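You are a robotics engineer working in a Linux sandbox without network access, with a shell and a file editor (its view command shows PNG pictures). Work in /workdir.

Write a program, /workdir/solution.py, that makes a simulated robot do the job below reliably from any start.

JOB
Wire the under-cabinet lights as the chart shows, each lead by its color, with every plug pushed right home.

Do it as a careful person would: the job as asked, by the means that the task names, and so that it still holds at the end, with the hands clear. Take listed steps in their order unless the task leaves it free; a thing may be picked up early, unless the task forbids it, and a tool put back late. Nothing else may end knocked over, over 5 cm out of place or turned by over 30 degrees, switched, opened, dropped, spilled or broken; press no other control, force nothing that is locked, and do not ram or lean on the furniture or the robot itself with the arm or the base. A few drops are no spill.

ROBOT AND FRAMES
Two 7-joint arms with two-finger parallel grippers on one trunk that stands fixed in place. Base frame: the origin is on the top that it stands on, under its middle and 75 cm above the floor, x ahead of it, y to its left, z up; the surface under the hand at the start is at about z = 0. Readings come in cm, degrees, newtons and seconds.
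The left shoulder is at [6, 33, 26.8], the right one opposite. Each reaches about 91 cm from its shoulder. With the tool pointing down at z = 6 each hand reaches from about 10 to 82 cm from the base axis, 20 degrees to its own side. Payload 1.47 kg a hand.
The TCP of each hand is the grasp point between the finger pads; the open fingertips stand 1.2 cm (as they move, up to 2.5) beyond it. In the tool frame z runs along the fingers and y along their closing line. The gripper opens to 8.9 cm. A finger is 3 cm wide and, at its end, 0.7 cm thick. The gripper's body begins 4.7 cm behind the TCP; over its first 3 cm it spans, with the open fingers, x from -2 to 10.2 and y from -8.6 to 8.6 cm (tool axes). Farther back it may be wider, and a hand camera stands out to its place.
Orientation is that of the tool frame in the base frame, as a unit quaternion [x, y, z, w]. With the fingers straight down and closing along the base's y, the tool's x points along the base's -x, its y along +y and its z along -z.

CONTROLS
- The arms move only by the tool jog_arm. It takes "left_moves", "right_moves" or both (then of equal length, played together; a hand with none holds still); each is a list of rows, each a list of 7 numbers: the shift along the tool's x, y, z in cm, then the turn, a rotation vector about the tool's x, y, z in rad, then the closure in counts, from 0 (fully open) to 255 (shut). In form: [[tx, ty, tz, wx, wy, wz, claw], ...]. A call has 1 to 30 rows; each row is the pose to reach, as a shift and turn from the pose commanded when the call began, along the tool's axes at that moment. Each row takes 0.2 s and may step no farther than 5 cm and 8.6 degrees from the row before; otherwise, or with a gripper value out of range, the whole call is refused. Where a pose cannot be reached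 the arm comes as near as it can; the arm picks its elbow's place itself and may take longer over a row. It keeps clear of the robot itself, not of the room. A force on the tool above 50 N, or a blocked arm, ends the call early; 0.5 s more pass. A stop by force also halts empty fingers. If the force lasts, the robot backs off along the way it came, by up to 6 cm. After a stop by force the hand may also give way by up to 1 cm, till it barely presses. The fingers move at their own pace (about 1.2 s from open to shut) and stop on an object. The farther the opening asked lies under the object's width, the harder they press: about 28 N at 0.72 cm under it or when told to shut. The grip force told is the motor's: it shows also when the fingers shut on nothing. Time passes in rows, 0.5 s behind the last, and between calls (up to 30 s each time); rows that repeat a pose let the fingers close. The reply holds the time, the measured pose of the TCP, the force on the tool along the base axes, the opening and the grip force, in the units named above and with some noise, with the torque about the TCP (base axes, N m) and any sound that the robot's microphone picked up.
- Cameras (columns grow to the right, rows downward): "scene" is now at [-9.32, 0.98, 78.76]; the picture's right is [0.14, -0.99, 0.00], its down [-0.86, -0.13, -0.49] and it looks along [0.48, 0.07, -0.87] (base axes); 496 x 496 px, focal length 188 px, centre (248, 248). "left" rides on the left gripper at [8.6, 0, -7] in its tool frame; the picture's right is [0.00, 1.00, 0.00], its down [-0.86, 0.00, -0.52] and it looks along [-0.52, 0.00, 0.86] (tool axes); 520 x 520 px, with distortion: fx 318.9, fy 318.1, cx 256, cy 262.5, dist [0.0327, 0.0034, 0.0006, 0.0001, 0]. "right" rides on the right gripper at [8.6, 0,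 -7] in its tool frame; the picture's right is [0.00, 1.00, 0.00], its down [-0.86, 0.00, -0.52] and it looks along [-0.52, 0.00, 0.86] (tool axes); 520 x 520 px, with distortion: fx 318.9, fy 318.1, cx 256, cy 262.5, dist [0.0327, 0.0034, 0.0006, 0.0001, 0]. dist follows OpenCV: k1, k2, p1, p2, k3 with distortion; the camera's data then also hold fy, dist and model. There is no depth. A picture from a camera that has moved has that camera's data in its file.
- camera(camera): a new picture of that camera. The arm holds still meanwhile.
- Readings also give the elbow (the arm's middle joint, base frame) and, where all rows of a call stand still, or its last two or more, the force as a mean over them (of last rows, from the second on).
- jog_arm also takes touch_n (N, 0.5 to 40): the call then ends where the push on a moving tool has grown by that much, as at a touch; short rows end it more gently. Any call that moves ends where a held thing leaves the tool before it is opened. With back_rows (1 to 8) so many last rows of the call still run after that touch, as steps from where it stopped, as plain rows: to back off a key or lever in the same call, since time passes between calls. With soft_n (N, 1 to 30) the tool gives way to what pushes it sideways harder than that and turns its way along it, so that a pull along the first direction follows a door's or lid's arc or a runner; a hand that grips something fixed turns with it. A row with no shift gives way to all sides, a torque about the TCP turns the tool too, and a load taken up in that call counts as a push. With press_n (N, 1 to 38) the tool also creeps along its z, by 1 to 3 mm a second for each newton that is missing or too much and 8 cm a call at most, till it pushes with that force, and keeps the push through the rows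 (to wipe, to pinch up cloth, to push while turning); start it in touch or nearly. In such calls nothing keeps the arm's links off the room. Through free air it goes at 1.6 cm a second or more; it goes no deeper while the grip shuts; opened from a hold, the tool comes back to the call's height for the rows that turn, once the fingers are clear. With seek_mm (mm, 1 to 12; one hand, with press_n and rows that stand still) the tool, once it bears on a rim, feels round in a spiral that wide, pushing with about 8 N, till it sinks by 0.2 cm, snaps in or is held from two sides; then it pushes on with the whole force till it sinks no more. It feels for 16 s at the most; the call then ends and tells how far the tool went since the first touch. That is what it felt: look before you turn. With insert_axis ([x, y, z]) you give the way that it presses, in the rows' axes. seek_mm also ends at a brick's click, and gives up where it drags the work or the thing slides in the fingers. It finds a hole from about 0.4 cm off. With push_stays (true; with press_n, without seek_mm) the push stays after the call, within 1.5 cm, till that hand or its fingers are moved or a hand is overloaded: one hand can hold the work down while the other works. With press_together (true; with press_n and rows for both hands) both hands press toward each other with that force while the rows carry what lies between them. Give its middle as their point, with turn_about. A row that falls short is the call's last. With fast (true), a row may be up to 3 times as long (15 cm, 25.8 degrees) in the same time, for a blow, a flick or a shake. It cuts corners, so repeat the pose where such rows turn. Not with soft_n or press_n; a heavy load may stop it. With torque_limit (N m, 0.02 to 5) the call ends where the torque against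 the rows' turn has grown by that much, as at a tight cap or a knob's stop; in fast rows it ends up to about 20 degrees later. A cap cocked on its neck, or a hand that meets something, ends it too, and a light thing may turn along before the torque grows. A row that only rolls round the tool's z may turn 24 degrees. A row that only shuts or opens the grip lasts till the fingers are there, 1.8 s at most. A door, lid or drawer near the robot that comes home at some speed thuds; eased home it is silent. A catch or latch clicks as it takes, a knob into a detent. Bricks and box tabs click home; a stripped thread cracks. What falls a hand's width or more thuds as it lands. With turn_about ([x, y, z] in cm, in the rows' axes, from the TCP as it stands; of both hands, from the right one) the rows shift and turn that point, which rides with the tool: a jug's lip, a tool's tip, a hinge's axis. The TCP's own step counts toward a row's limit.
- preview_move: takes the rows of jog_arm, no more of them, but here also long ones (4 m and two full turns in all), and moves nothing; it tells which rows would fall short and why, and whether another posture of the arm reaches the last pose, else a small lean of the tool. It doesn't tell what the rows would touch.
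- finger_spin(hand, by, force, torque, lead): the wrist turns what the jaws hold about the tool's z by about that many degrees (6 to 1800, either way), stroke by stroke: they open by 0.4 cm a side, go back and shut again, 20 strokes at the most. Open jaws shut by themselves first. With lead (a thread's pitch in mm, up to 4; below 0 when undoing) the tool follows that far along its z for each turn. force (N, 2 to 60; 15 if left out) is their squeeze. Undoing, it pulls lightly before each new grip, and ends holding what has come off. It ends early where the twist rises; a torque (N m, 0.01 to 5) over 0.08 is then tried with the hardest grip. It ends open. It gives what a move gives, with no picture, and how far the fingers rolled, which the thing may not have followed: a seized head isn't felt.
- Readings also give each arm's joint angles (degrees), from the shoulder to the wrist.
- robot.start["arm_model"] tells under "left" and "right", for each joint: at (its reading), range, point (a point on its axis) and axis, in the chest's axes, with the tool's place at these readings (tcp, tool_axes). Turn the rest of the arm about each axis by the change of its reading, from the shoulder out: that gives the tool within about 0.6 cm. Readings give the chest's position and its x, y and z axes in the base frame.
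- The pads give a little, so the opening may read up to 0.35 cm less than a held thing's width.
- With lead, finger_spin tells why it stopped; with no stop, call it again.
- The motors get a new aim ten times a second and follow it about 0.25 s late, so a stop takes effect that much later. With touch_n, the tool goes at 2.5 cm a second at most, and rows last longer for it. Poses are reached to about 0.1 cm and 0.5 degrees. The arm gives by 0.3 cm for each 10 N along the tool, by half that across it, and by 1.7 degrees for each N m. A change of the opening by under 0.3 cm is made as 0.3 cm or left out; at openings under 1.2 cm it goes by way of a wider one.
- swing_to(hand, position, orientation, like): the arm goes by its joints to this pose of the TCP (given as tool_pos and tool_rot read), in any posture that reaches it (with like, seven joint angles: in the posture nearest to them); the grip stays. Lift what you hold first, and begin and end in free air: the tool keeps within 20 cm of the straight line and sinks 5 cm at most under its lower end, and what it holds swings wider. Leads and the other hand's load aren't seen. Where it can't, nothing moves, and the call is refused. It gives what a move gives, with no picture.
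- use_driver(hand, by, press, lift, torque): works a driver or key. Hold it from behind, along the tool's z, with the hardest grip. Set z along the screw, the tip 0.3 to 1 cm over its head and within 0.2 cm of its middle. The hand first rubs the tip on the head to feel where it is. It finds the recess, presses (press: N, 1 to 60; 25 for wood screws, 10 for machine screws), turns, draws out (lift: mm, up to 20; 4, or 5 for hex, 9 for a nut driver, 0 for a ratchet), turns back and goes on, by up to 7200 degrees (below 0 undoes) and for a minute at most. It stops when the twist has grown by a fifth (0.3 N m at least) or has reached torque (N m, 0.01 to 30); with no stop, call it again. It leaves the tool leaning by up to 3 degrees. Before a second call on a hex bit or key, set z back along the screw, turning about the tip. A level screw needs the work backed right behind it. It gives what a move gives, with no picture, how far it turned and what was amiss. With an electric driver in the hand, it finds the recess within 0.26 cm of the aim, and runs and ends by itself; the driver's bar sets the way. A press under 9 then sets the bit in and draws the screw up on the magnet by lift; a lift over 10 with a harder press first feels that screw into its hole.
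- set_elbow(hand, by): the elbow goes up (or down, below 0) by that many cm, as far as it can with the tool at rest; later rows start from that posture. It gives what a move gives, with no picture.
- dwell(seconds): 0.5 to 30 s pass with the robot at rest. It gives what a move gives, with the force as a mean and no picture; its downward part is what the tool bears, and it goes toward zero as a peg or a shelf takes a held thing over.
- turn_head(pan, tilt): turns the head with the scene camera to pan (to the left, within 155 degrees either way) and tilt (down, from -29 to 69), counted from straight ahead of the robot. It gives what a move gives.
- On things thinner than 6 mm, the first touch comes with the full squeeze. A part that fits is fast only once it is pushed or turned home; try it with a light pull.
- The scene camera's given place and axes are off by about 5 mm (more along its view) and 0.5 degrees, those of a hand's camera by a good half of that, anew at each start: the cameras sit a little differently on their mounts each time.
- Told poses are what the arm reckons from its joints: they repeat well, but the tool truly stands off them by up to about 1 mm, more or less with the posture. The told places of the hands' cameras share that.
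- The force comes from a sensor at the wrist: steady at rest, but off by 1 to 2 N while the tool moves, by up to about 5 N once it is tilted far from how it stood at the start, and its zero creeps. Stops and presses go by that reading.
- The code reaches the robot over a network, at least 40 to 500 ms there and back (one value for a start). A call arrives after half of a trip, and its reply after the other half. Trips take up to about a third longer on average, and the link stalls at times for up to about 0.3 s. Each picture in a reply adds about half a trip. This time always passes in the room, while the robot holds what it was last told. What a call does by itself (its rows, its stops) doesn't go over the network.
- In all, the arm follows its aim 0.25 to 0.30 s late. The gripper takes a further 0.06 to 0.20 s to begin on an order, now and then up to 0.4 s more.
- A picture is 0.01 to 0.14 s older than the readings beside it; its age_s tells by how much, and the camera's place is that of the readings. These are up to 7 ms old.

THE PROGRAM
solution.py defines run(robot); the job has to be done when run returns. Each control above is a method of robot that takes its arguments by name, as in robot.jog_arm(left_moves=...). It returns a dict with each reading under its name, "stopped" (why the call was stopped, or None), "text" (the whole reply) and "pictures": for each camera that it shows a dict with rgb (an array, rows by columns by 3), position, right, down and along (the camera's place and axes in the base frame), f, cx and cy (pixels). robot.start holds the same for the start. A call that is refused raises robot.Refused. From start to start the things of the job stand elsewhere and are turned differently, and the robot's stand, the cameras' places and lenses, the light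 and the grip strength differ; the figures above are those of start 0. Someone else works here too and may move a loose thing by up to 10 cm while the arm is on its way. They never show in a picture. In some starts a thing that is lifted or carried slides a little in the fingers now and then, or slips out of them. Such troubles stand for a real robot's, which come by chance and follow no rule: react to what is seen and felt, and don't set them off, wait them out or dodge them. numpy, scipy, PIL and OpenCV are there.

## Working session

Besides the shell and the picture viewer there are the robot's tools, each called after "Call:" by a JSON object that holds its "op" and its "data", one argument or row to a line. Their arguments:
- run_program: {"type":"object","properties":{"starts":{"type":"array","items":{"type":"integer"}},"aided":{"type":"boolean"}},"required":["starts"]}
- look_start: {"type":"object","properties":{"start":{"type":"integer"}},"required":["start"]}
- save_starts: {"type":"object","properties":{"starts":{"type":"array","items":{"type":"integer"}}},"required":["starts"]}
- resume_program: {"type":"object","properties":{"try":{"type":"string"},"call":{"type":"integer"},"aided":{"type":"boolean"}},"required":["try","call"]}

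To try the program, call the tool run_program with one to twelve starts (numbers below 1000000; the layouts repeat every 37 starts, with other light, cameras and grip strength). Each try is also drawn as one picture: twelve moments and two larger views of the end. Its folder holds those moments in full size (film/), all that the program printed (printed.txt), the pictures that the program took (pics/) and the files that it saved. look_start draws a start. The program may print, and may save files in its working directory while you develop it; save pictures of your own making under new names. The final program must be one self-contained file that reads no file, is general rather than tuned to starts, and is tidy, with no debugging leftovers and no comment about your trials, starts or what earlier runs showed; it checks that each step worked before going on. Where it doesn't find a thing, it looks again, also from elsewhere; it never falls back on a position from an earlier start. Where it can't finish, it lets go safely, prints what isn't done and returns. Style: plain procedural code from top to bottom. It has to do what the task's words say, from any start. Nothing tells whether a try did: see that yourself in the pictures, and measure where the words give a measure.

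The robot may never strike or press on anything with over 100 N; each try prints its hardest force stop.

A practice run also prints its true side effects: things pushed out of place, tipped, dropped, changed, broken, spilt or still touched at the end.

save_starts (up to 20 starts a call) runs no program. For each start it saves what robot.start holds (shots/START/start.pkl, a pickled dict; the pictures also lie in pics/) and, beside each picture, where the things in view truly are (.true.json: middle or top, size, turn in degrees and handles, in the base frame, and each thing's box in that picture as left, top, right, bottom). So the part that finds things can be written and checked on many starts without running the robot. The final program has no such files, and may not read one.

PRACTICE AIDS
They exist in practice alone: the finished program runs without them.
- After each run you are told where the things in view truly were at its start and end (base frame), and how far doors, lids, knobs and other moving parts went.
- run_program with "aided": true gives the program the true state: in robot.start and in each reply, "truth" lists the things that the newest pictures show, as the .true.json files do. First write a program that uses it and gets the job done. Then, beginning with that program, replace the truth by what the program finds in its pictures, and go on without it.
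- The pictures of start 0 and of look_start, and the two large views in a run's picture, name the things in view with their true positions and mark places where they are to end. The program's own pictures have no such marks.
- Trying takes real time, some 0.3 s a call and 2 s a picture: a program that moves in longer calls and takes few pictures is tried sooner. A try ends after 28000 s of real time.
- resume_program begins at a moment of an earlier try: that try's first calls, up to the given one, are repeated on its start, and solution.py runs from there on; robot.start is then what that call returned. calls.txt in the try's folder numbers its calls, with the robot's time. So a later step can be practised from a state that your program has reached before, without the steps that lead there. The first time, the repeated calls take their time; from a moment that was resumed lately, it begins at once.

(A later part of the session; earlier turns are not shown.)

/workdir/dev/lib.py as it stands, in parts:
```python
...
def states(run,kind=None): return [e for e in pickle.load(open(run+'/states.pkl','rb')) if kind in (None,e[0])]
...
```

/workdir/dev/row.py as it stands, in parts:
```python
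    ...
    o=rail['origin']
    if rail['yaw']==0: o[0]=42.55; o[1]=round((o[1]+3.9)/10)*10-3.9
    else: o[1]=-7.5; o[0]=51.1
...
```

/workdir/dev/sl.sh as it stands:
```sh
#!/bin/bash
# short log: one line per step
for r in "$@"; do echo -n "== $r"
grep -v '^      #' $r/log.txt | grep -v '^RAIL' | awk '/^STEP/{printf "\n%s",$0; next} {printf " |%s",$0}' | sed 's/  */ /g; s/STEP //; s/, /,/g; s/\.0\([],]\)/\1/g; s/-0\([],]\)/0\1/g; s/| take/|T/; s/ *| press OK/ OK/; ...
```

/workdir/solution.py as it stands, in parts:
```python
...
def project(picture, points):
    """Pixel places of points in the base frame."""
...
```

Call:
{"op": "run_program", "data": {
  "starts": [607524,997073,478852,810956,197489,408228,562948,289265,258013,86226,518334,260134]
}}

```text
start 607524: the program ran to its end; ended at 1388 s after 506 calls; force stops 0; side effects: none; picture: runs/023_start607524/film.png
truly, at the start (base frame, cm): black lead middle [16.7, 5.4, 0.2]; black plug middle [11.6, 25.8, 0.6], turned 14.0 degrees; yellow lead middle [27.6, -15.2, 0.2]; yellow plug middle [24.7, 5.6, 0.6], turned 8.0 degrees; yellow plug middle [30.6, -36.1, 0.6], turned -172.0 degrees; red lead middle [30.0, 1.4, 0.2]; red plug middle [30.5, 22.4, 0.6], turned -1.0 degrees; red plug middle [29.6, -19.7, 0.6], turned 179.0 degrees; green lead middle [40.1, 1.2, 0.2]; green plug middle [41.0, 22.2, 0.6], turned -2.0 degrees; green plug middle [39.3, -19.9, 0.6], turned 178.0 degrees; blue lead middle [36.0, 13.7, 0.2]; blue plug middle [37.8, 34.7, 0.6], turned -5.0 degrees; blue plug middle [34.1, -7.3, 0.6], turned 175.0 degrees; purple lead middle [35.6, -6.0, 0.2]; purple plug middle [37.4, 15.0, 0.6], turned -9.0 degrees
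truly, at the end (base frame, cm): black lead middle [30.3, 19.0, 1.9]; black plug middle [41.2, 13.5, 4.2], turned -89.0 degrees; yellow lead middle [30.9, 25.6, 1.7]; yellow plug middle [41.2, 17.3, 4.2], turned -90.0 degrees; red lead middle [30.7, 3.8, 1.9]; red plug middle [41.2, -4.4, 4.2], turned -90.0 degrees; red plug middle [41.2, 9.7, 4.2], turned -90.0 degrees; green lead middle [33.2, -5.3, 2.2]; green plug middle [41.2, -8.1, 4.2], turned -90.0 degrees; green plug middle [41.2, 2.5, 4.2], turned -90.0 degrees; blue lead middle [30.5, -16.0, 1.9]; blue plug middle [41.2, -22.5, 4.2], turned -90.0 degrees; blue plug middle [41.2, -11.9, 4.2], turned -90.0 degrees; purple lead middle [30.8, -23.1, 2.9]; purple plug middle [41.1, -30.8, 4.2], turned -89.0 degrees; purple plug middle [41.2, -15.6, 4.2], turned -90.0 degrees
All twelve plugs are home as the chart shows.

start 997073: the program ran to its end; ended at 1267 s after 447 calls; force stops 0; side effects: none; picture: runs/023_start997073/film.png
truly, at the start (base frame, cm): black lead middle [19.5, 6.8, 0.2]; black plug middle [22.7, 27.7, 0.6], turned -9.0 degrees; black plug middle [16.3, -14.0, 0.6], turned 171.0 degrees; yellow lead middle [24.6, -7.9, 0.2]; yellow plug middle [23.0, 13.1, 0.6], turned 4.0 degrees; yellow plug middle [26.2, -28.9, 0.6], turned -176.0 degrees; red lead middle [28.0, -0.3, 0.4]; red plug middle [31.4, 20.2, 0.6], turned -3.0 degrees; red plug middle [18.9, -18.8, 0.6], turned 139.0 degrees; green lead middle [28.3, -17.1, 0.3]; green plug middle [24.7, 3.6, 0.6], turned 12.0 degrees; green plug middle [29.7, -38.1, 0.6], turned 179.0 degrees; blue lead middle [41.0, 6.3, 0.2]; blue plug middle [41.2, 27.4, 0.6], turned -1.0 degrees; blue plug middle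 [40.7, -14.8, 0.6], turned 179.0 degrees; purple lead middle [39.1, -4.4, 0.2]
truly, at the end (base frame, cm): black lead middle [30.3, 13.9, 2.0]; black plug middle [41.2, 8.5, 4.2], turned -90.0 degrees; yellow lead middle [30.9, 20.7, 1.8]; yellow plug middle [41.2, 12.3, 4.2], turned -90.0 degrees; red lead middle [31.8, 0.4, 1.4]; red plug middle [41.2, -9.4, 4.2], turned -90.0 degrees; red plug middle [41.1, 4.7, 4.1], turned -90.0 degrees; green lead middle [30.4, -7.3, 1.9]; green plug middle [41.2, -13.1, 4.2], turned -90.0 degrees; green plug middle [41.2, -2.5, 4.3], turned -90.0 degrees; blue lead middle [30.6, -20.7, 1.9]; blue plug middle [41.1, -16.9, 4.2], turned -90.0 degrees; blue plug middle [41.1, -27.5, 4.2], turned -90.0 degrees; purple lead middle [30.7, -27.8, 2.0]; purple plug middle [41.1, -35.8, 4.2], turned -90.0 degrees; purple plug middle [41.1, -20.6, 4.2], turned -89.0 degrees
All twelve plugs are home as the chart shows.

start 478852: the program ran to its end; ended at 996 s after 369 calls; force stops 0; side effects: none; picture: runs/023_start478852/film.png
truly, at the start (base frame, cm): black lead middle [25.2, 23.7, 0.2]; black plug middle [29.0, 44.4, 0.6], turned -10.0 degrees; yellow lead middle [24.5, -0.7, 0.3]; yellow plug middle [22.8, 20.2, 0.7], turned 9.0 degrees; red lead middle [28.7, 10.4, 0.2]; red plug middle [28.1, 31.5, 0.6], turned 1.0 degrees; green lead middle [36.5, -10.9, 0.2]; green plug middle [30.8, 9.3, 0.6], turned 14.0 degrees; green plug middle [41.6, -31.1, 0.6], turned -178.0 degrees; blue lead middle [38.9, 21.3, 0.2]; blue plug middle [36.2, 42.2, 0.6], turned 7.0 degrees; blue plug middle [41.5, 0.3, 0.6], turned -173.0 degrees; purple lead middle [37.9, -5.9, 0.3]; purple plug middle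 [35.8, 14.9, 0.6], turned 6.0 degrees; purple plug middle [36.9, -26.9, 0.6], turned 174.0 degrees; wiring chart middle [61.7, 1.5, 13.3], turned -89.0 degrees
truly, at the end (base frame, cm): black lead middle [33.6, 19.9, 2.1]; black plug middle [41.1, 18.5, 4.1], turned -89.0 degrees; yellow lead middle [30.9, 30.6, 2.9]; yellow plug middle [41.2, 22.3, 4.2], turned -90.0 degrees; red lead middle [31.9, 8.2, 2.3]; red plug middle [41.2, 0.6, 4.2], turned -90.0 degrees; red plug middle [41.2, 14.7, 4.2], turned -90.0 degrees; green lead middle [30.5, 2.1, 1.8]; green plug middle [41.2, 7.5, 4.2], turned -90.0 degrees; green plug middle [41.2, -3.1, 4.2], turned -90.0 degrees; blue lead middle [31.1, -9.9, 2.5]; blue plug middle [41.2, -17.5, 4.2], turned -90.0 degrees; blue plug middle [41.2, -6.9, 4.2], turned -90.0 degrees; purple lead middle [31.3, -18.9, 2.5]; purple plug middle [41.2, -10.6, 4.2], turned -90.0 degrees; purple plug middle [41.2, -25.8, 4.2], turned -90.0 degrees
All twelve plugs are home as the chart shows.

start 810956: the program ran to its end; ended at 1305 s after 493 calls; force stops 0; side effects: none; picture: runs/023_start810956/film.png
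truly, at the start (base frame, cm): black lead middle [17.5, 7.2, 0.2]; black plug middle [21.9, 27.8, 0.6], turned -12.0 degrees; black plug middle [13.1, -13.5, 0.6], turned 168.0 degrees; yellow lead middle [20.4, -6.4, 0.3]; yellow plug middle [16.8, 14.4, 0.7], turned 14.0 degrees; yellow plug middle [22.6, -27.3, 0.6], turned -175.0 degrees; red lead middle [28.9, 13.5, 0.4]; red plug middle [26.5, 33.9, 0.6], turned 20.0 degrees; red plug middle [26.6, -7.3, 0.6], turned 179.0 degrees; green lead middle [29.3, -0.6, 0.4]; green plug middle [25.1, 19.9, 0.6], turned 10.0 degrees; green plug middle [32.0, -21.5, 0.6], turned -172.0 degrees; blue lead middle [31.4, 7.6, 0.2]; blue plug middle [30.2, 28.7, 0.6], turned 3.0 degrees; blue plug middle [32.5, -13.4, 0.6], turned -177.0 degrees; purple lead middle [40.6, -8.0, 0.2]
truly, at the end (base frame, cm): black lead middle [30.7, 19.8, 1.7]; black plug middle [41.2, 13.5, 4.1], turned -91.0 degrees; yellow lead middle [30.7, 25.1, 1.9]; yellow plug middle [41.2, 17.3, 4.2], turned -90.0 degrees; red lead middle [30.5, 3.1, 2.0]; red plug middle [41.2, -4.4, 4.2], turned -90.0 degrees; red plug middle [41.2, 9.7, 4.2], turned -90.0 degrees; green lead middle [31.5, -3.5, 1.8]; green plug middle [41.2, 2.5, 4.2], turned -90.0 degrees; green plug middle [41.2, -8.1, 4.2], turned -90.0 degrees; blue lead middle [30.3, -17.7, 2.2]; blue plug middle [41.2, -11.9, 4.2], turned -90.0 degrees; blue plug middle [41.2, -22.5, 4.2], turned -90.0 degrees; purple lead middle [30.7, -23.1, 1.9]; purple plug middle [41.2, -15.6, 4.2], turned -90.0 degrees; purple plug middle [41.1, -30.8, 4.2], turned -90.0 degrees
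All twelve plugs are home as the chart shows.

start 197489: the program ran to its end; ended at 1503 s after 510 calls; force stops 1, the hardest at 50 N; side effects: none; picture: runs/023_start197489/film.png
truly, at the start (base frame, cm): black lead middle [51.8, 15.0, 0.2]; black plug middle [72.6, 11.5, 0.6], turned -99.0 degrees; black plug middle [31.0, 18.4, 0.6], turned 81.0 degrees; yellow lead middle [43.9, 13.1, 0.2]; yellow plug middle [64.8, 10.1, 0.6], turned -98.0 degrees; yellow plug middle [23.0, 16.0, 0.6], turned 82.0 degrees; red lead middle [63.7, 6.5, 0.2]; red plug middle [84.7, 4.9, 0.6], turned -94.0 degrees; red plug middle [42.7, 8.1, 0.6], turned 86.0 degrees; green lead middle [49.7, 4.0, 0.2]; green plug middle [70.8, 3.1, 0.6], turned -92.0 degrees; green plug middle [28.7, 4.8, 0.6], turned 88.0 degrees; blue lead middle [60.0, -5.7, 0.2]; blue plug middle [81.0, -5.6, 0.6], turned -90.0 degrees; blue plug middle [38.9, -5.7, 0.6], turned 90.0 degrees; purple lead middle [49.9, -2.1, 0.2]
truly, at the end (base frame, cm): red lead middle [51.1, 3.5, 2.1]; red plug middle [45.6, -6.2, 4.2], turned 0.0 degrees; green lead middle [46.4, 4.4, 1.7]; green plug middle [52.5, -6.1, 4.2], turned -179.0 degrees; green plug middle [41.9, -6.2, 4.2], turned -180.0 degrees; blue lead middle [32.5, 4.6, 2.0]; blue plug middle [38.1, -6.1, 4.2], turned -179.0 degrees; blue plug middle [27.5, -6.2, 4.2], turned -180.0 degrees; purple lead middle [27.8, 4.2, 1.9]; purple plug middle [34.4, -6.1, 4.2], turned 180.0 degrees; purple plug middle [19.2, -6.1, 4.2], turned -179.0 degrees; wiring chart middle [58.4, -28.4, 13.3], turned 179.0 degrees
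All twelve plugs are home as the chart shows.

start 408228: the program ran to its end; ended at 991 s after 402 calls; force stops 0; side effects: none; picture: runs/023_start408228/film.png
truly, at the start (base frame, cm): black lead middle [22.5, 1.2, 0.2]; black plug middle [23.8, 22.2, 0.6], turned -3.0 degrees; black plug middle [21.1, -19.8, 0.6], turned 175.0 degrees; yellow lead middle [24.9, -15.4, 0.2]; yellow plug middle [28.3, 5.4, 0.6], turned -9.0 degrees; yellow plug middle [21.5, -36.2, 0.6], turned 173.0 degrees; red lead middle [24.2, -5.9, 0.2]; red plug middle [27.9, 14.8, 0.6], turned -11.0 degrees; red plug middle [20.8, -26.6, 0.6], turned 172.0 degrees; green lead middle [32.1, -11.9, 0.2]; green plug middle [32.0, 9.2, 0.6], turned 1.0 degrees; green plug middle [32.5, -33.0, 0.6], turned -179.0 degrees; blue lead middle [36.4, -4.4, 0.2]; blue plug middle [40.3, 15.5, 0.6], turned 8.0 degrees; blue plug middle [33.9, -24.4, 0.6], turned -170.0 degrees; purple lead middle [38.2, -11.1, 0.3]
truly, at the end (base frame, cm): black lead middle [30.5, 9.0, 1.8]; black plug middle [41.1, 14.5, 4.1], turned -90.0 degrees; black plug middle [41.2, 3.5, 4.2], turned -89.0 degrees; yellow lead middle [30.9, 15.3, 1.7]; yellow plug middle [41.2, 23.5, 4.2], turned -89.0 degrees; yellow plug middle [41.2, 7.3, 4.2], turned -90.0 degrees; red lead middle [30.5, -7.5, 2.1]; red plug middle [41.2, -14.4, 4.2], turned -90.0 degrees; red plug middle [41.2, -0.3, 4.2], turned -89.0 degrees; green lead middle [30.4, -12.3, 2.2]; green plug middle [41.2, -18.1, 4.2], turned -90.0 degrees; blue lead middle [30.3, -27.8, 2.2]; blue plug middle [41.1, -21.9, 4.3], turned -90.0 degrees; blue plug middle [41.2, -32.5, 4.2], turned -90.0 degrees; purple lead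 middle [30.7, -33.3, 1.8]; purple plug middle [41.2, -25.6, 4.2], turned -90.0 degrees
All twelve plugs are home as the chart shows.

start 562948: the program ran to its end; ended at 1212 s after 465 calls; force stops 0; side effects: none; picture: runs/023_start562948/film.png
truly, at the start (base frame, cm): black lead middle [18.7, -8.0, 0.2]; black plug middle [16.8, 12.8, 0.6], turned 1.0 degrees; black plug middle [21.0, -28.7, 0.6], turned 172.0 degrees; yellow lead middle [19.9, -9.4, 0.3]; yellow plug middle [23.4, 11.4, 0.6], turned -10.0 degrees; yellow plug middle [15.3, -29.9, 0.6], turned 165.0 degrees; red lead middle [26.8, 9.4, 0.3]; red plug middle [24.4, 30.3, 0.6], turned 6.0 degrees; red plug middle [30.6, -11.3, 0.7], turned -162.0 degrees; green lead middle [29.0, -7.9, 0.2]; green plug middle [30.8, 13.1, 0.6], turned -5.0 degrees; green plug middle [27.2, -28.9, 0.6], turned 175.0 degrees; blue lead middle [38.2, 6.2, 0.2]; blue plug middle [35.7, 27.2, 0.6], turned 7.0 degrees; blue plug middle [40.6, -14.7, 0.6], turned -173.0 degrees; purple lead middle [36.4, -15.9, 0.2]
truly, at the end (base frame, cm): black lead middle [30.6, 14.7, 1.8]; black plug middle [41.2, 19.5, 4.2], turned -89.0 degrees; black plug middle [41.2, 8.5, 4.2], turned -90.0 degrees; yellow lead middle [30.9, 20.7, 1.7]; yellow plug middle [41.2, 28.5, 4.1], turned -91.0 degrees; yellow plug middle [41.2, 12.3, 4.2], turned -90.0 degrees; red lead middle [30.5, -2.7, 2.2]; red plug middle [41.2, 4.7, 4.2], turned -82.0 degrees; red plug middle [41.2, -9.4, 4.2], turned -89.0 degrees; green lead middle [30.6, -6.5, 1.8]; green plug middle [41.2, -13.1, 4.2], turned -91.0 degrees; green plug middle [41.2, -2.5, 4.2], turned -90.0 degrees; blue lead middle [30.6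, -21.5, 1.8]; blue plug middle [41.1, -27.5, 4.2], turned -90.0 degrees; blue plug middle [41.2, -16.9, 4.2], turned -90.0 degrees; purple lead middle [30.7, -27.4, 1.9]
All twelve plugs are home as the chart shows.

start 289265: the program ran to its end; ended at 1175 s after 434 calls; force stops 0; side effects: none; picture: runs/023_start289265/film.png
truly, at the start (base frame, cm): black lead middle [24.4, 12.4, 0.2]; black plug middle [26.5, 33.4, 0.6], turned -6.0 degrees; black plug middle [22.2, -8.5, 0.6], turned 174.0 degrees; yellow lead middle [19.7, -4.4, 0.2]; yellow plug middle [23.3, 16.4, 0.6], turned -10.0 degrees; red lead middle [32.5, 0.6, 0.4]; red plug middle [37.2, 21.1, 0.6], turned -15.0 degrees; red plug middle [27.0, -19.8, 0.6], turned 166.0 degrees; green lead middle [29.3, -7.3, 0.2]; green plug middle [31.2, 13.7, 0.6], turned -5.0 degrees; green plug middle [27.4, -28.2, 0.6], turned 174.0 degrees; blue lead middle [36.3, 9.6, 0.3]; blue plug middle [32.3, 30.2, 0.6], turned 1.0 degrees; blue plug middle [41.0, -10.9, 0.6], turned -168.0 degrees; purple lead middle [37.6, -8.3, 0.3]; purple plug middle [40.4, 12.2, 0.6], turned -24.0 degrees
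truly, at the end (base frame, cm): black lead middle [31.9, 10.6, 2.1]; black plug middle [41.2, 8.5, 4.2], turned -90.0 degrees; yellow lead middle [30.7, 20.6, 2.3]; yellow plug middle [41.2, 12.3, 4.3], turned 91.0 degrees; red lead middle [30.7, -2.7, 1.8]; red plug middle [41.2, -9.4, 4.2], turned -89.0 degrees; red plug middle [41.1, 4.7, 4.2], turned -91.0 degrees; green lead middle [30.3, -7.4, 2.0]; green plug middle [41.1, -13.1, 4.3], turned -90.0 degrees; green plug middle [41.2, -2.5, 4.2], turned -89.0 degrees; blue lead middle [30.8, -20.2, 2.1]; blue plug middle [41.1, -27.5, 4.3], turned -86.0 degrees; blue plug middle [41.1, -16.9, 4.3], turned -92.0 degrees; purple lead middle [31.0, -28.4, 1.9]; purple plug middle [41.2, -20.6, 4.2], turned 90.0 degrees; purple plug middle [41.1, -35.8, 4.2], turned -90.0 degrees
All twelve plugs are home as the chart shows.

start 258013: the program ran to its end; ended at 1261 s after 518 calls; force stops 0; side effects: none; picture: runs/023_start258013/film.png
truly, at the start (base frame, cm): black lead middle [20.5, 1.4, 0.2]; black plug middle [24.0, 22.2, 0.6], turned -9.0 degrees; yellow lead middle [27.8, -25.4, 0.2]; yellow plug middle [23.6, -4.8, 0.6], turned 12.0 degrees; yellow plug middle [32.1, -46.1, 0.6], turned -168.0 degrees; red lead middle [39.5, 2.2, 0.6]; red plug middle [38.2, 23.1, 0.6], turned -5.0 degrees; red plug middle [40.5, -18.6, 0.6], turned 171.0 degrees; green lead middle [30.2, -5.0, 0.2]; green plug middle [30.4, 16.1, 0.6], turned -1.0 degrees; green plug middle [30.0, -26.0, 0.6], turned 179.0 degrees; blue lead middle [37.9, -5.4, 0.3]; blue plug middle [41.2, 15.4, 0.6], turned -9.0 degrees; blue plug middle [34.7, -26.2, 0.6], turned 172.0 degrees; purple lead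 middle [40.1, -8.6, 0.2]; purple plug middle [35.6, 11.8, 0.6], turned 14.0 degrees
truly, at the end (base frame, cm): black lead middle [30.4, 8.7, 1.8]; black plug middle [41.2, 14.5, 4.2], turned -90.0 degrees; black plug middle [41.2, 3.5, 4.2], turned -90.0 degrees; yellow lead middle [30.7, 15.6, 1.7]; yellow plug middle [41.1, 7.3, 4.3], turned -92.0 degrees; yellow plug middle [41.2, 23.5, 4.2], turned -90.0 degrees; red lead middle [30.9, -7.7, 1.7]; red plug middle [41.2, -14.4, 4.2], turned -85.0 degrees; red plug middle [41.1, -0.3, 4.2], turned -30.0 degrees; green lead middle [30.4, -12.2, 2.0]; green plug middle [41.1, -18.1, 4.2], turned -90.0 degrees; blue lead middle [30.5, -26.3, 1.8]; blue plug middle [41.1, -21.9, 4.2], turned -91.0 degrees; blue plug middle [41.1, -32.5, 4.1], turned -92.0 degrees; purple lead middle [30.9, -33.8, 2.7]; purple plug middle [41.2, -25.6, 4.2], turned -90.0 degrees
All twelve plugs are home as the chart shows.

start 86226: the program ran to its end; ended at 1130 s after 460 calls; force stops 0; side effects: none; picture: runs/023_start86226/film.png
truly, at the start (base frame, cm): black lead middle [18.2, 4.8, 0.2]; black plug middle [16.3, -16.2, 0.6], turned 175.0 degrees; yellow lead middle [22.8, -11.0, 0.2]; red lead middle [27.1, 2.3, 0.2]; red plug middle [26.3, 23.4, 0.6], turned 2.0 degrees; green lead middle [41.1, -1.7, 0.2]; green plug middle [41.6, 19.4, 0.6], turned -1.0 degrees; green plug middle [40.6, -22.8, 0.6], turned 179.0 degrees; blue lead middle [39.0, 8.7, 0.3]; blue plug middle [38.4, 29.7, 0.6], turned 1.0 degrees; blue plug middle [41.6, -12.2, 0.7], turned -168.0 degrees; purple lead middle [38.6, -11.0, 0.2]; purple plug middle [39.5, 10.0, 0.6], turned -1.0 degrees; purple plug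 middle [37.6, -32.1, 0.6], turned 178.0 degrees; wiring chart middle [64.0, -2.1, 13.3], turned -91.0 degrees
truly, at the end (base frame, cm): black lead middle [30.3, 13.8, 2.0]; black plug middle [41.2, 8.5, 4.1], turned 83.0 degrees; yellow lead middle [30.9, 20.6, 1.7]; yellow plug middle [41.2, 12.3, 4.2], turned -90.0 degrees; red lead middle [30.5, -2.6, 2.1]; red plug middle [41.2, -9.4, 4.2], turned -90.0 degrees; red plug middle [41.2, 4.7, 4.2], turned -90.0 degrees; green lead middle [30.7, -7.8, 1.8]; green plug middle [41.2, -2.5, 4.2], turned 90.0 degrees; green plug middle [41.2, -13.1, 4.2], turned -83.0 degrees; blue lead middle [30.4, -22.4, 1.9]; blue plug middle [41.2, -27.5, 4.2], turned -90.0 degrees; blue plug middle [41.2, -16.9, 4.2], turned -90.0 degrees; purple lead middle [30.8, -27.7, 1.6]; purple plug middle [41.1, -35.8, 4.1], turned -91.0 degrees; purple plug middle [41.2, -20.6, 4.2], turned -90.0 degrees
All twelve plugs are home as the chart shows.

start 518334: the program ran to its end; ended at 1102 s after 408 calls; force stops 0; side effects: none; picture: runs/023_start518334/film.png
truly, at the start (base frame, cm): black lead middle [16.1, -3.1, 0.3]; black plug middle [11.5, 17.4, 0.6], turned 15.0 degrees; black plug middle [21.4, -23.5, 0.7], turned -160.0 degrees; yellow lead middle [20.5, -10.6, 0.2]; yellow plug middle [23.8, 10.1, 0.6], turned -9.0 degrees; yellow plug middle [17.1, -31.4, 0.6], turned 172.0 degrees; red lead middle [26.3, -3.5, 0.2]; red plug middle [24.2, 17.5, 0.6], turned 6.0 degrees; red plug middle [28.4, -24.5, 0.6], turned -174.0 degrees; green lead middle [35.3, -12.3, 0.2]; green plug middle [41.4, 7.8, 0.6], turned -17.0 degrees; green plug middle [28.9, -32.3, 0.6], turned 164.0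 degrees; blue lead middle [32.0, 4.0, 0.2]; blue plug middle [32.9, 25.1, 0.6], turned 0.0 degrees; blue plug middle [31.4, -17.0, 0.6], turned -177.0 degrees; purple lead middle [34.2, -6.5, 0.5]
truly, at the end (base frame, cm): black lead middle [30.4, 14.6, 1.8]; black plug middle [41.2, 8.5, 4.2], turned -90.0 degrees; yellow lead middle [30.9, 20.6, 1.8]; yellow plug middle [41.2, 12.3, 4.2], turned -90.0 degrees; red lead middle [30.5, -2.3, 1.9]; red plug middle [41.2, -9.4, 4.2], turned -90.0 degrees; red plug middle [41.2, 4.7, 4.2], turned -90.0 degrees; green lead middle [32.6, -9.1, 1.9]; green plug middle [41.2, -2.5, 4.2], turned -89.0 degrees; green plug middle [41.2, -13.1, 4.2], turned -90.0 degrees; blue lead middle [30.5, -22.2, 2.0]; blue plug middle [41.1, -27.5, 4.2], turned -90.0 degrees; blue plug middle [41.2, -16.9, 4.2], turned -90.0 degrees; purple lead middle [30.7, -28.1, 1.8]; purple plug middle [41.2, -20.6, 4.2], turned -91.0 degrees; purple plug middle [41.2, -35.8, 4.2], turned -91.0 degrees
All twelve plugs are home as the chart shows.

start 260134: the program ran to its end; ended at 1347 s after 470 calls; force stops 0; side effects: none; picture: runs/023_start260134/film.png
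truly, at the start (base frame, cm): black lead middle [16.7, -13.7, 0.2]; black plug middle [15.7, 7.3, 0.6], turned 3.0 degrees; black plug middle [17.7, -34.8, 0.6], turned -177.0 degrees; yellow lead middle [20.4, -4.8, 0.2]; yellow plug middle [19.2, 16.2, 0.6], turned 3.0 degrees; yellow plug middle [21.7, -25.9, 0.6], turned -177.0 degrees; red lead middle [25.1, -14.0, 0.2]; red plug middle [23.5, 7.0, 0.6], turned 4.0 degrees; green lead middle [34.3, -5.9, 0.4]; green plug middle [38.7, 14.7, 0.6], turned -14.0 degrees; green plug middle [29.1, -26.2, 0.6], turned 162.0 degrees; blue lead middle [29.2, -4.5, 0.4]; blue plug middle [24.3, 15.8, 0.6], turned 14.0 degrees; blue plug middle [39.9, -21.1, 0.6], turned -117.0 degrees; purple lead middle [34.1, -18.2, 0.2]; purple plug middle [38.6, 2.3, 0.6], turned -19.0 degrees
truly, at the end (base frame, cm): black lead middle [30.4, 8.2, 1.9]; black plug middle [41.2, 14.5, 4.2], turned -118.0 degrees; black plug middle [41.2, 3.5, 4.2], turned 88.0 degrees; yellow lead middle [30.9, 16.0, 1.8]; yellow plug middle [41.2, 23.5, 4.2], turned -90.0 degrees; yellow plug middle [41.2, 7.3, 4.2], turned -94.0 degrees; red lead middle [30.5, -7.2, 1.9]; red plug middle [41.1, -14.4, 4.1], turned -91.0 degrees; red plug middle [41.2, -0.3, 4.2], turned -90.0 degrees; green lead middle [31.0, -10.6, 1.7]; green plug middle [41.2, -18.1, 4.2], turned -90.0 degrees; blue lead middle [30.6, -25.7, 2.3]; blue plug middle [41.2, -32.5, 4.2], turned 90.0 degrees; blue plug middle [41.1, -21.9, 4.2], turned 91.0 degrees; purple lead middle [31.1, -33.9, 2.4]; purple plug middle [41.1, -40.8, 4.2], turned -90.0 degrees
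All twelve plugs are home as the chart shows.
```

```bash
cd /workdir && sed -i 's|round((o\[1\]+3.9)/10)\*10-3.9|round((o[1]+3.9)/5)*5-3.9|' dev/row.py && python dev/row.py runs/021_start385573 runs/022_* runs/023_*; grep -vE '^[0-9]+ [0-9.]+ s (jog_arm|camera|swing_to)$' runs/023_start197489/calls.txt | head; cat runs/023_start197489/printed.txt
```

```text
All twelve plugs are home as the chart shows.
```

View /workdir/dev/m1.png

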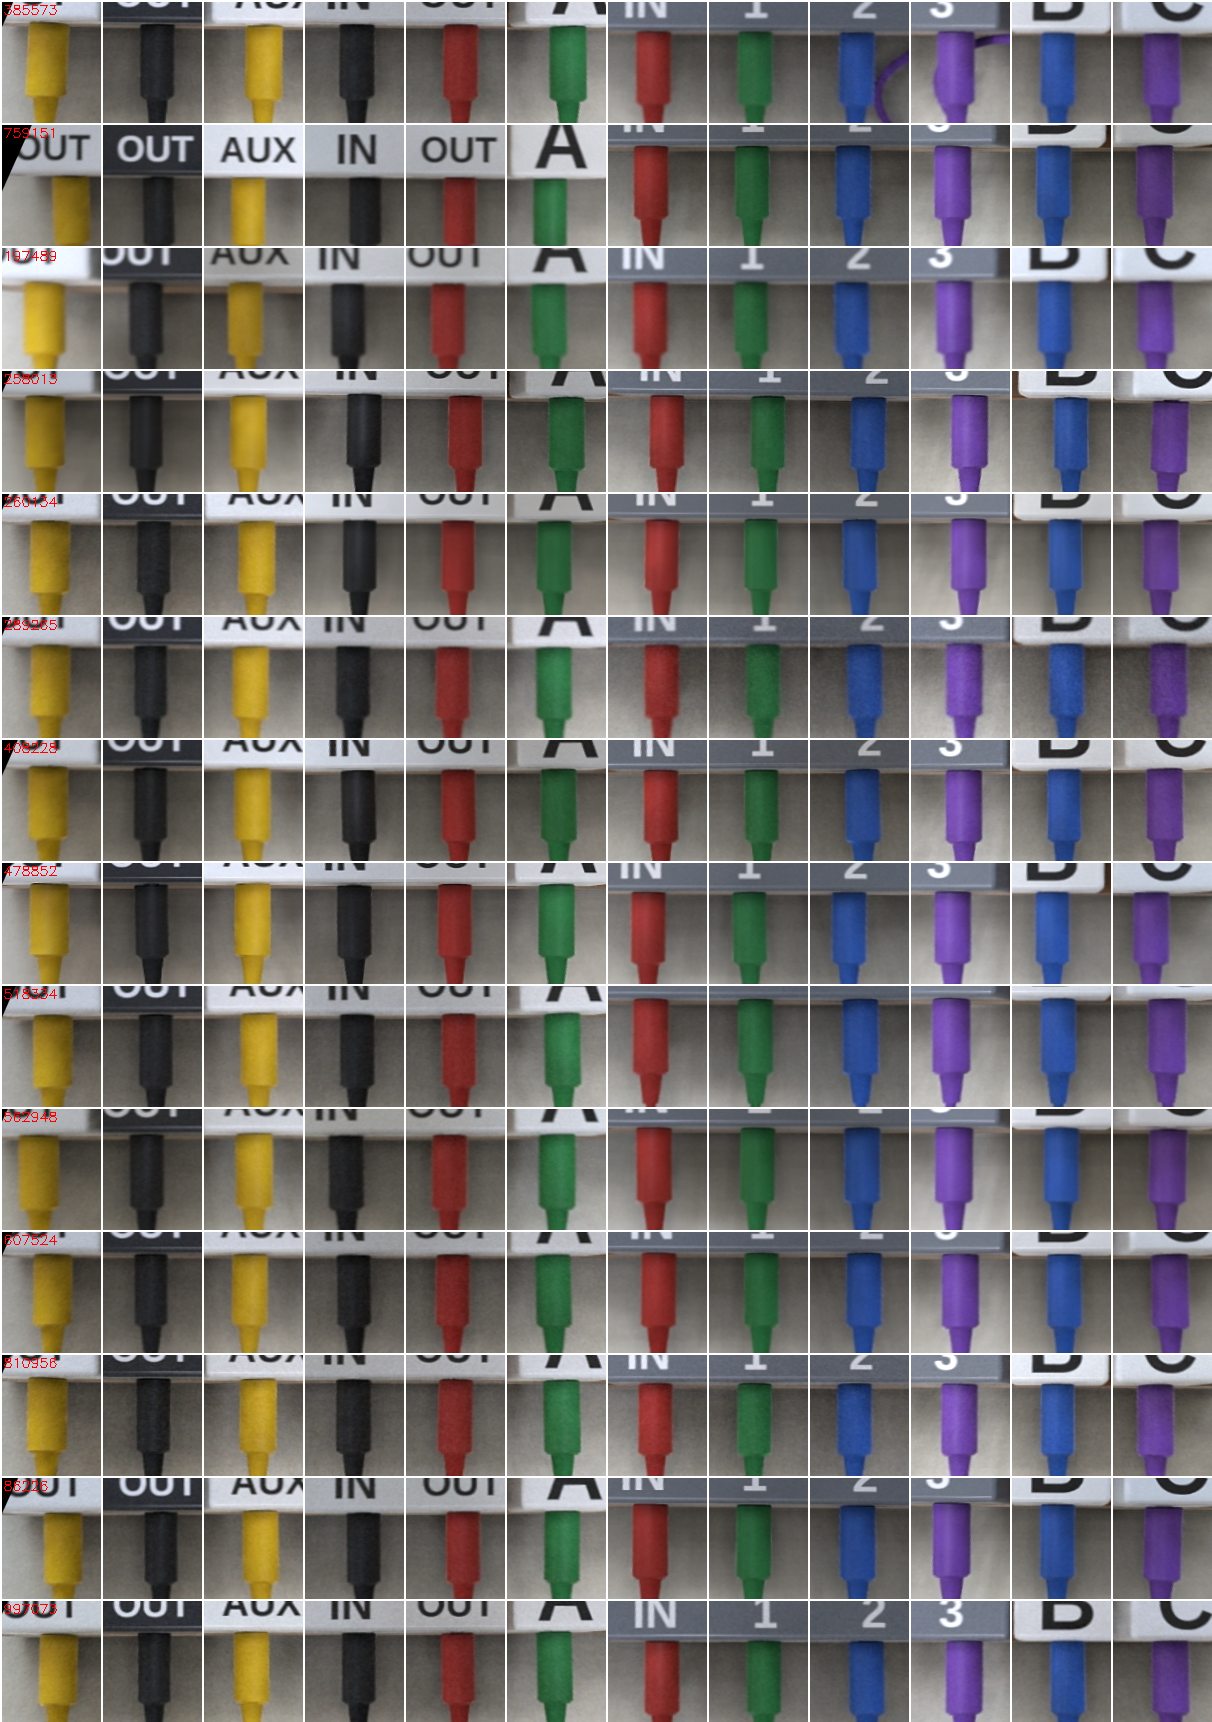

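View /workdir/runs/023_start197489/film.png

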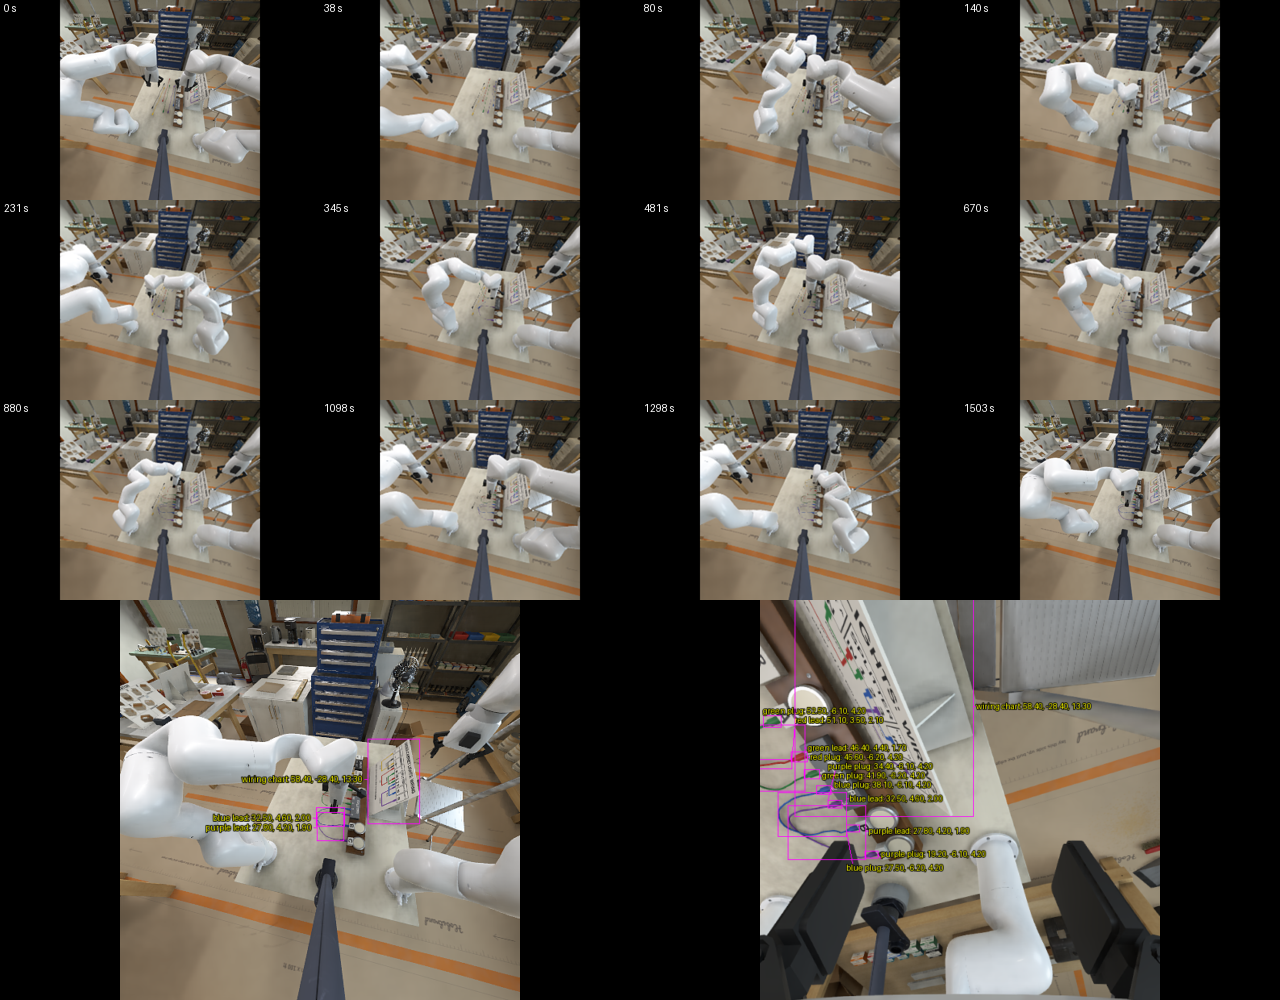

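```bash
cd /workdir && cp solution.py old/final_023.py && python - <<'E'
import cv2,glob,numpy as np
exec(open('dev/lib.py').read())
out=[]
for run,ys in (('021_start702302',(-16.9,-20.6,-27.5)),('023_start258013',(-32.5,-25.6,-40.8))):
    fs=sorted(glob.glob('runs/'+run+'/pics/*.png'),key=lambda f:int(f.split('/')[-1].split('_')[0])); f=fs[-1]
    d=json.load(open(f[:-4]+'.json')); p={k:(np.array(v,float) if isinstance(v,list) else v) for k,v in d.items()}; im=cv2.imread(f)
    for y in ys:
        u,v=project(p,np.array([42.2,y,4.2])).astype(int); out.append(cv2.resize(cv2.getRectSubPix(im,(50,50),(float(u),float(v))),None,fx=4,fy=4,interpolation=cv2.INTER_CUBIC))
cv2.imwrite('dev/m2.png',np.hstack(out))
E
cat src/*.py dev/debug.py > solution.py
```

```text
(no output)
```

View /workdir/dev/m2.png

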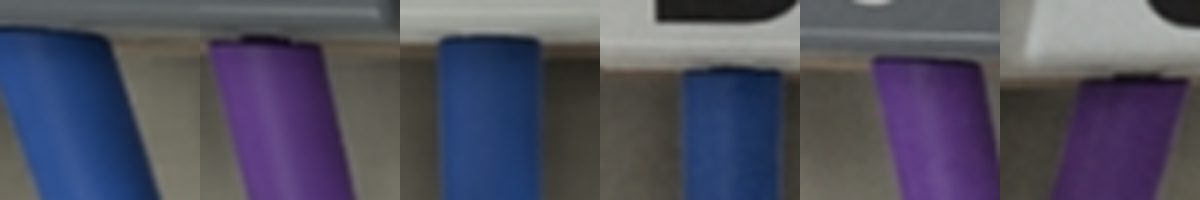

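Call:
{"op": "run_program", "data": {
  "starts": [197489],
  "aided": true
}}

```text
start 197489: the program ran to its end; ended at 1637 s after 540 calls; force stops 0; side effects: none; picture: runs/024_start197489/film.png
truly, at the start (base frame, cm): black lead middle [51.8, 15.0, 0.2]; black plug middle [72.6, 11.5, 0.6], turned -99.0 degrees; black plug middle [31.0, 18.4, 0.6], turned 81.0 degrees; yellow lead middle [43.9, 13.1, 0.2]; yellow plug middle [64.8, 10.1, 0.6], turned -98.0 degrees; yellow plug middle [23.0, 16.0, 0.6], turned 82.0 degrees; red lead middle [63.7, 6.5, 0.2]; red plug middle [84.7, 4.9, 0.6], turned -94.0 degrees; red plug middle [42.7, 8.1, 0.6], turned 86.0 degrees; green lead middle [49.7, 4.0, 0.2]; green plug middle [70.8, 3.1, 0.6], turned -92.0 degrees; green plug middle [28.7, 4.8, 0.6], turned 88.0 degrees; blue lead middle [60.0, -5.7, 0.2]; blue plug middle [81.0, -5.6, 0.6], turned -90.0 degrees; blue plug middle [38.9, -5.7, 0.6], turned 90.0 degrees; purple lead middle [49.9, -2.1, 0.2]
truly, at the end (base frame, cm): red lead middle [51.8, 4.3, 1.9]; red plug middle [45.6, -6.1, 4.2], turned 180.0 degrees; green lead middle [44.6, 4.2, 2.1]; green plug middle [41.9, -6.2, 4.2], turned -180.0 degrees; green plug middle [52.5, -6.1, 4.2], turned -179.0 degrees; blue lead middle [33.6, 4.6, 1.9]; blue plug middle [38.1, -6.1, 4.2], turned -179.0 degrees; blue plug middle [27.5, -6.1, 4.2], turned 180.0 degrees; purple lead middle [22.5, 2.1, 1.9]; purple plug middle [19.2, -6.1, 4.2], turned 179.0 degrees; purple plug middle [34.4, -6.1, 4.2], turned -178.0 degrees; wiring chart middle [58.4, -28.4, 13.3], turned 179.0 degrees
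All twelve plugs are home as the chart shows.
steps 21 none 1 failed 1
```

```bash
cd /workdir && cp old/final_023.py solution.py && md5sum solution.py && bash dev/sl.sh runs/024_start197489; diff <(cut -d' ' -f4 runs/023_start197489/calls.txt) <(cut -d' ' -f4 runs/024_start197489/calls.txt) | head -5
```

```text
200a0976656b406d9f5be676d31a9909  solution.py
== runs/024_start197489
33 p13 blue ends l [39,-6] -90 -> [34,10] |T 2.75 4.5 
51 p16 blue side l [35,10] 167 -> 10 L[52,21] |T 2.61 OK | @ [8,-5] -31
77 p21 purple cord r [35,-1] 0 -> [17,7] |T 2.58 0.28 
93 p24 blue side l [59,15] 17 -> 8 |T 2.93 | down [54,20]
111 p27 blue side l [54,20] 8 -> 8 |T 2.62 OK
134 p32 purple side l [52,-1] -19 -> 11 L[43,21] |T 2.63 OK | @ [-1,0] -63
160 p37 purple side r [42,21] -14 -> 9 |T 2.66 | shove 0.91 OK
182 p42 red side l [44,8] 171 -> 6 L[70,21] |T 2.63 OK | @ [1,-1] -43
208 p47 red side l [69,20] 6 -> 4 |T 2.62 OK
231 p52 green cord l [35,5] -2 -> [18,1] |T 2.67 0.28 
249 p55 green side l [53,3] 3 -> 7 L[67,20] |T 2.6 |H [0.2,-0.1] 18 true [0.1,0.2] 16 OK | @ [2,-2] -86
275 p60 green side l [69,18] -41 -> 5 |T 2.63 OK
298 p65 black side l [32,18] 175 -> 3 L[39,21] |T 2.6 OK | MISSING 74
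331 p74 black seated l [64,-5] -90 -> 3 L[42,23] | seated 3 | HEARD pop 338 |H [0.1,0.2] 0 true [0.4,-0.1] 4 | shove 0.04 | shove 0.55 OK | @ [-7,-2] 20
359 p78 black side r [36,21] 146 -> 1 |T 2.67 | shove 0.91 OK
382 p83 yellow side l [64,10] -7 -> 2 L[42,19] | closer NONE 
391 p86 yellow side r [24,16] 170 -> 2 L[41,18] |T 2.68 OK | @ [-5,-5] 39
417 p91 yellow side r [36,13] 177 -> 0 |T 2.95 | down [39,18]
435 p94 yellow side r [39,18] 175 -> 0 |T 2.7 | shove 0.07 | shove 0.24 | press FAILED [-31.11,-1.97,6.09] 1.24 | shove 0.04 | shove 0.72 OK
487 p105 check [1,3,10,11] [[22,19],[16,12,10],[11,12,12,12,12],[15,15,10,8]] | seated 1 | shove 0.12 | seated 3 1.24 | shove 0.17 | seated 10 1.24 | shove 0.25 | seated 11 1.24 | shove 0.18
539 p111 check [] [[28,23],[13,10,8],[10,13,11,11,11],[19,18,13,11]]
87,91d86
< camera
< jog_arm
< camera
< jog_arm
```

```bash
cd /workdir && cat > dev/reseats.py <<'E'
exec(open('dev/lib.py').read())
def gaps(fr):
    g={}
    for f in fr:
        f={p:max(v,-1) for p,v in f.items() if p not in (1,3)}
        for p,v in f.items(): g.setdefault(p,[]).append(max(np.percentile([*f.values()],75),-.15)-v)
    return {p:np.mean(v) for p,v in g.items()}
R=[];last=[]
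for run in sorted(glob.glob('runs/01[5-9]_*')+glob.glob('runs/024_*')):
    try: S=states(run,'proud')
    except: continue
    if not S: continue
    G=[gaps(s[3]) for s in S]; last+=[(round(v,3),run[5:],p) for p,v in G[-1].items()]
    blocks=re.split(r'STEP \d+ p\d+ check',open(run+'/log.txt').read())[1:]
    for k,b in enumerate(blocks[:-1]):
        b=b.split('STEP')[0]
        for m in re.finditer(r'  seated (\d+) [\d.]+ *\n(.*?)  shove ([-\d.]+)',b,re.S):
            p=int(m[1]); R.append((round(G[k].get(p,-1),2),round(G[k+1].get(p,-1),2),float(m[3]),'snap' in m[2],p,run[5:]))
B=[r for r in R if r[4] in (1,3)]
print('black',len(B),'snaps',[(r[2],r[5]) for r in B if r[3]])
for r in sorted(r for r in R if r[4] not in (1,3)): print(*r)
v=np.array([l[0] for l in last]); print(len(v),np.percentile(v,[50,90,99]),sorted(last)[-8:])
E
python dev/reseats.py
for r in 021_start702302 023_start258013; do ls runs/$r/pics | grep png | tail -14 | tr '\n' ' '; echo; done
```

```text
black 102 snaps []
-1 -1 0.07 False 0 017_start34
-1 -1 0.14 False 0 016_start19
-1 0.01 0.15 False 0 016_start21
-1 0.05 0.11 False 0 016_start26
0.06 0.06 0.25 False 10 024_start197489
0.07 0.07 0.18 False 11 024_start197489
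0.08 0.08 0.06 False 11 016_start24
0.1 0.03 0.21 False 10 015_start4
0.14 0.02 0.2 False 7 018_start97
0.21 0.02 0.31 False 5 018_start97
0.21 0.02 0.31 False 7 015_start23
0.22 0.01 0.29 False 7 019_start208
0.24 0.01 0.33 False 7 019_start171
0.58 0.01 0.75 True 5 017_start60
508 [0.006 0.029 0.054] [(np.float64(0.052), '016_start24', 10), (np.float64(0.053), '016_start22', 11), (np.float64(0.054), '018_start134', 0), (np.float64(0.056), '024_start197489', 10), (np.float64(0.06), '018_start23', 7), (np.float64(0.067), '018_start131', 6), (np.float64(0.075), '024_start197489', 11), (np.float64(0.084), '016_start24', 11)]
447_left.png 449_left.png 457_left.png 458_right.png 461_left.png 464_left.png 468_right.png 471_right.png 492_left.png 493_right.png 496_left.png 499_left.png 503_right.png 506_right.png 
504_right.png 507_right.png 518_left.png 519_right.png 522_left.png 526_right.png 529_right.png 532_right.png 554_left.png 555_right.png 558_left.png 562_right.png 565_right.png 568_right.png 
```

```bash
cd /workdir && python - <<'E'
import glob,json,numpy as np
run='runs/023_start197489'
C=[l.split() for l in open(run+'/calls.txt') if l[0].isdigit()]
fs=[f for f in sorted(glob.glob(run+'/pics/*.json'),key=lambda f:int(f.split('/')[-1].split('_')[0])) if '/000_' not in f]
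k=0;t=0;d=[];line=''
for c in C:
    dt=float(c[1])-t;t=float(c[1])
    if c[3]=='camera':
        j=json.load(open(fs[k]));p=j['position']; h=fs[k].split('_')[-1][0];k+=1
        if 12<k:
            if p[2]>30: line+=' ['+' '.join(d)+'] S' if d else 'S'
            else: line+=' ['+' '.join(d)+'] #%s %s(%d,%d,%d)'%(c[0],h,*p)
            if p[2]>30 and not d: print(line); line=''
        d=[]
    elif c[3]=='jog_arm': d.append('%.0f'%dt)
E
```

```text
S
 [5 3] #37 l(39,-5,20) [2 3 2 2 2 7 2 2 2 2 4] SS
 [4 4] #55 l(21,0,20) [2 3 2 2 4 17 4 2 18] #65 l(19,-11,20) [4] #67 l(19,-11,13) [2 2 4 2 1 2 4] SS
 [6 4] #80 r(49,21,20) [2 3 2 2 4 11] #87 r(34,-11,19) [4] #89 r(34,-11,13) [2 2 4 2 1 2 5] SS
 [5 4] #102 l(20,5,20) [2 3 2 2 4 17 6 3 18] #112 l(41,-11,20) [4] #114 l(42,-11,13) [2 2 5 2 2 2 4] SS
 [4 5] #128 l(79,21,20) [2 3 2 2 4 12] #135 l(52,-11,19) [4] #137 l(52,-11,13) [2 2 4 2 2 2 4] SS
 [6 7] #151 r(25,14,20) [2 3 2 2 4 5 4 2 2 2 7 2] SS
 [4 5] #170 l(20,6,20) [2 3 2 2 4 16 5 3 18] #180 l(27,-11,20) [4] #182 l(27,-11,13) [2 2 3 3 2 5 2 1 2 4] SS
 [4 5] #199 l(67,17,20) [2 3 2 2 4 4 4 2 2 2 5] SS
 [5 4] #217 l(62,21,20) [2 3 2 2 4 12] #224 l(38,-11,19) [4] #226 l(38,-11,13) [2 2 7 2 1 2 4] SS
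 [4 4] #240 l(77,6,20) [2 3 2 2 4 9 4 2 2 2 4] SS
 [4 6] #258 l(63,9,20) [2 3 2 2 4 17 7 2 18] #268 l(45,-11,20) [4] #270 l(45,-11,13) [2 2 4 2 2 2 4] SS
 [4 5] #284 l(74,26,20) [2 3 2 2 4 11] #291 l(59,-11,19) [4] #293 l(59,-11,13) [2 2 6 2 1 2 4] SS
 [4 4] #307 l(72,8,20) [2 3 2 2 4 17 5 3 18] #317 l(64,-11,19) [4] #319 l(65,-11,13) [2 2 5 2 2 2 4] SS
 [6 7 2] #333 r(37,21,20) [2 3 2 2 4 11 7] #341 r(74,-11,17) [4] #343 r(78,-10,11) [2 2 18 7 2 1 2 6] SS
 [5 8 3] #358 r(23,19,20) [2 3 2 2 4 17 7 4 2 18] #369 r(63,-11,19) [4] #371 r(63,-10,13) [2 2 4 2 2 2 5] SS
 [6 7 2] #384 r(22,15,20) [2 3 2 2 4 3 4 2 2 2 8 2] SS
 [6 7 2] #402 r(26,19,20) [2 3 2 2 4 14 5] #410 r(70,-10,19) [4] #412 r(72,-10,12) [2 2 5 2 2 2 5] SS
 [4 3] #426 l(69,-5,23) [2 2] #429 l(59,-6,23) [1 2] #432 l(42,-6,23) [2 2] #435 l(27,-6,23) [2 4 4 4 1 4 3 6 2 1 1 2 1 4 2 5 2 2 2 5] SS
 [4 2] #462 l(69,-5,23) [2 2] #465 l(59,-6,23) [1 2] #468 l(42,-6,23) [1 2] #471 l(27,-6,23) [2 4 3 3 1 4 2 4 2 1 1 2 1 4 3 4 2 1 2 5] SS
```

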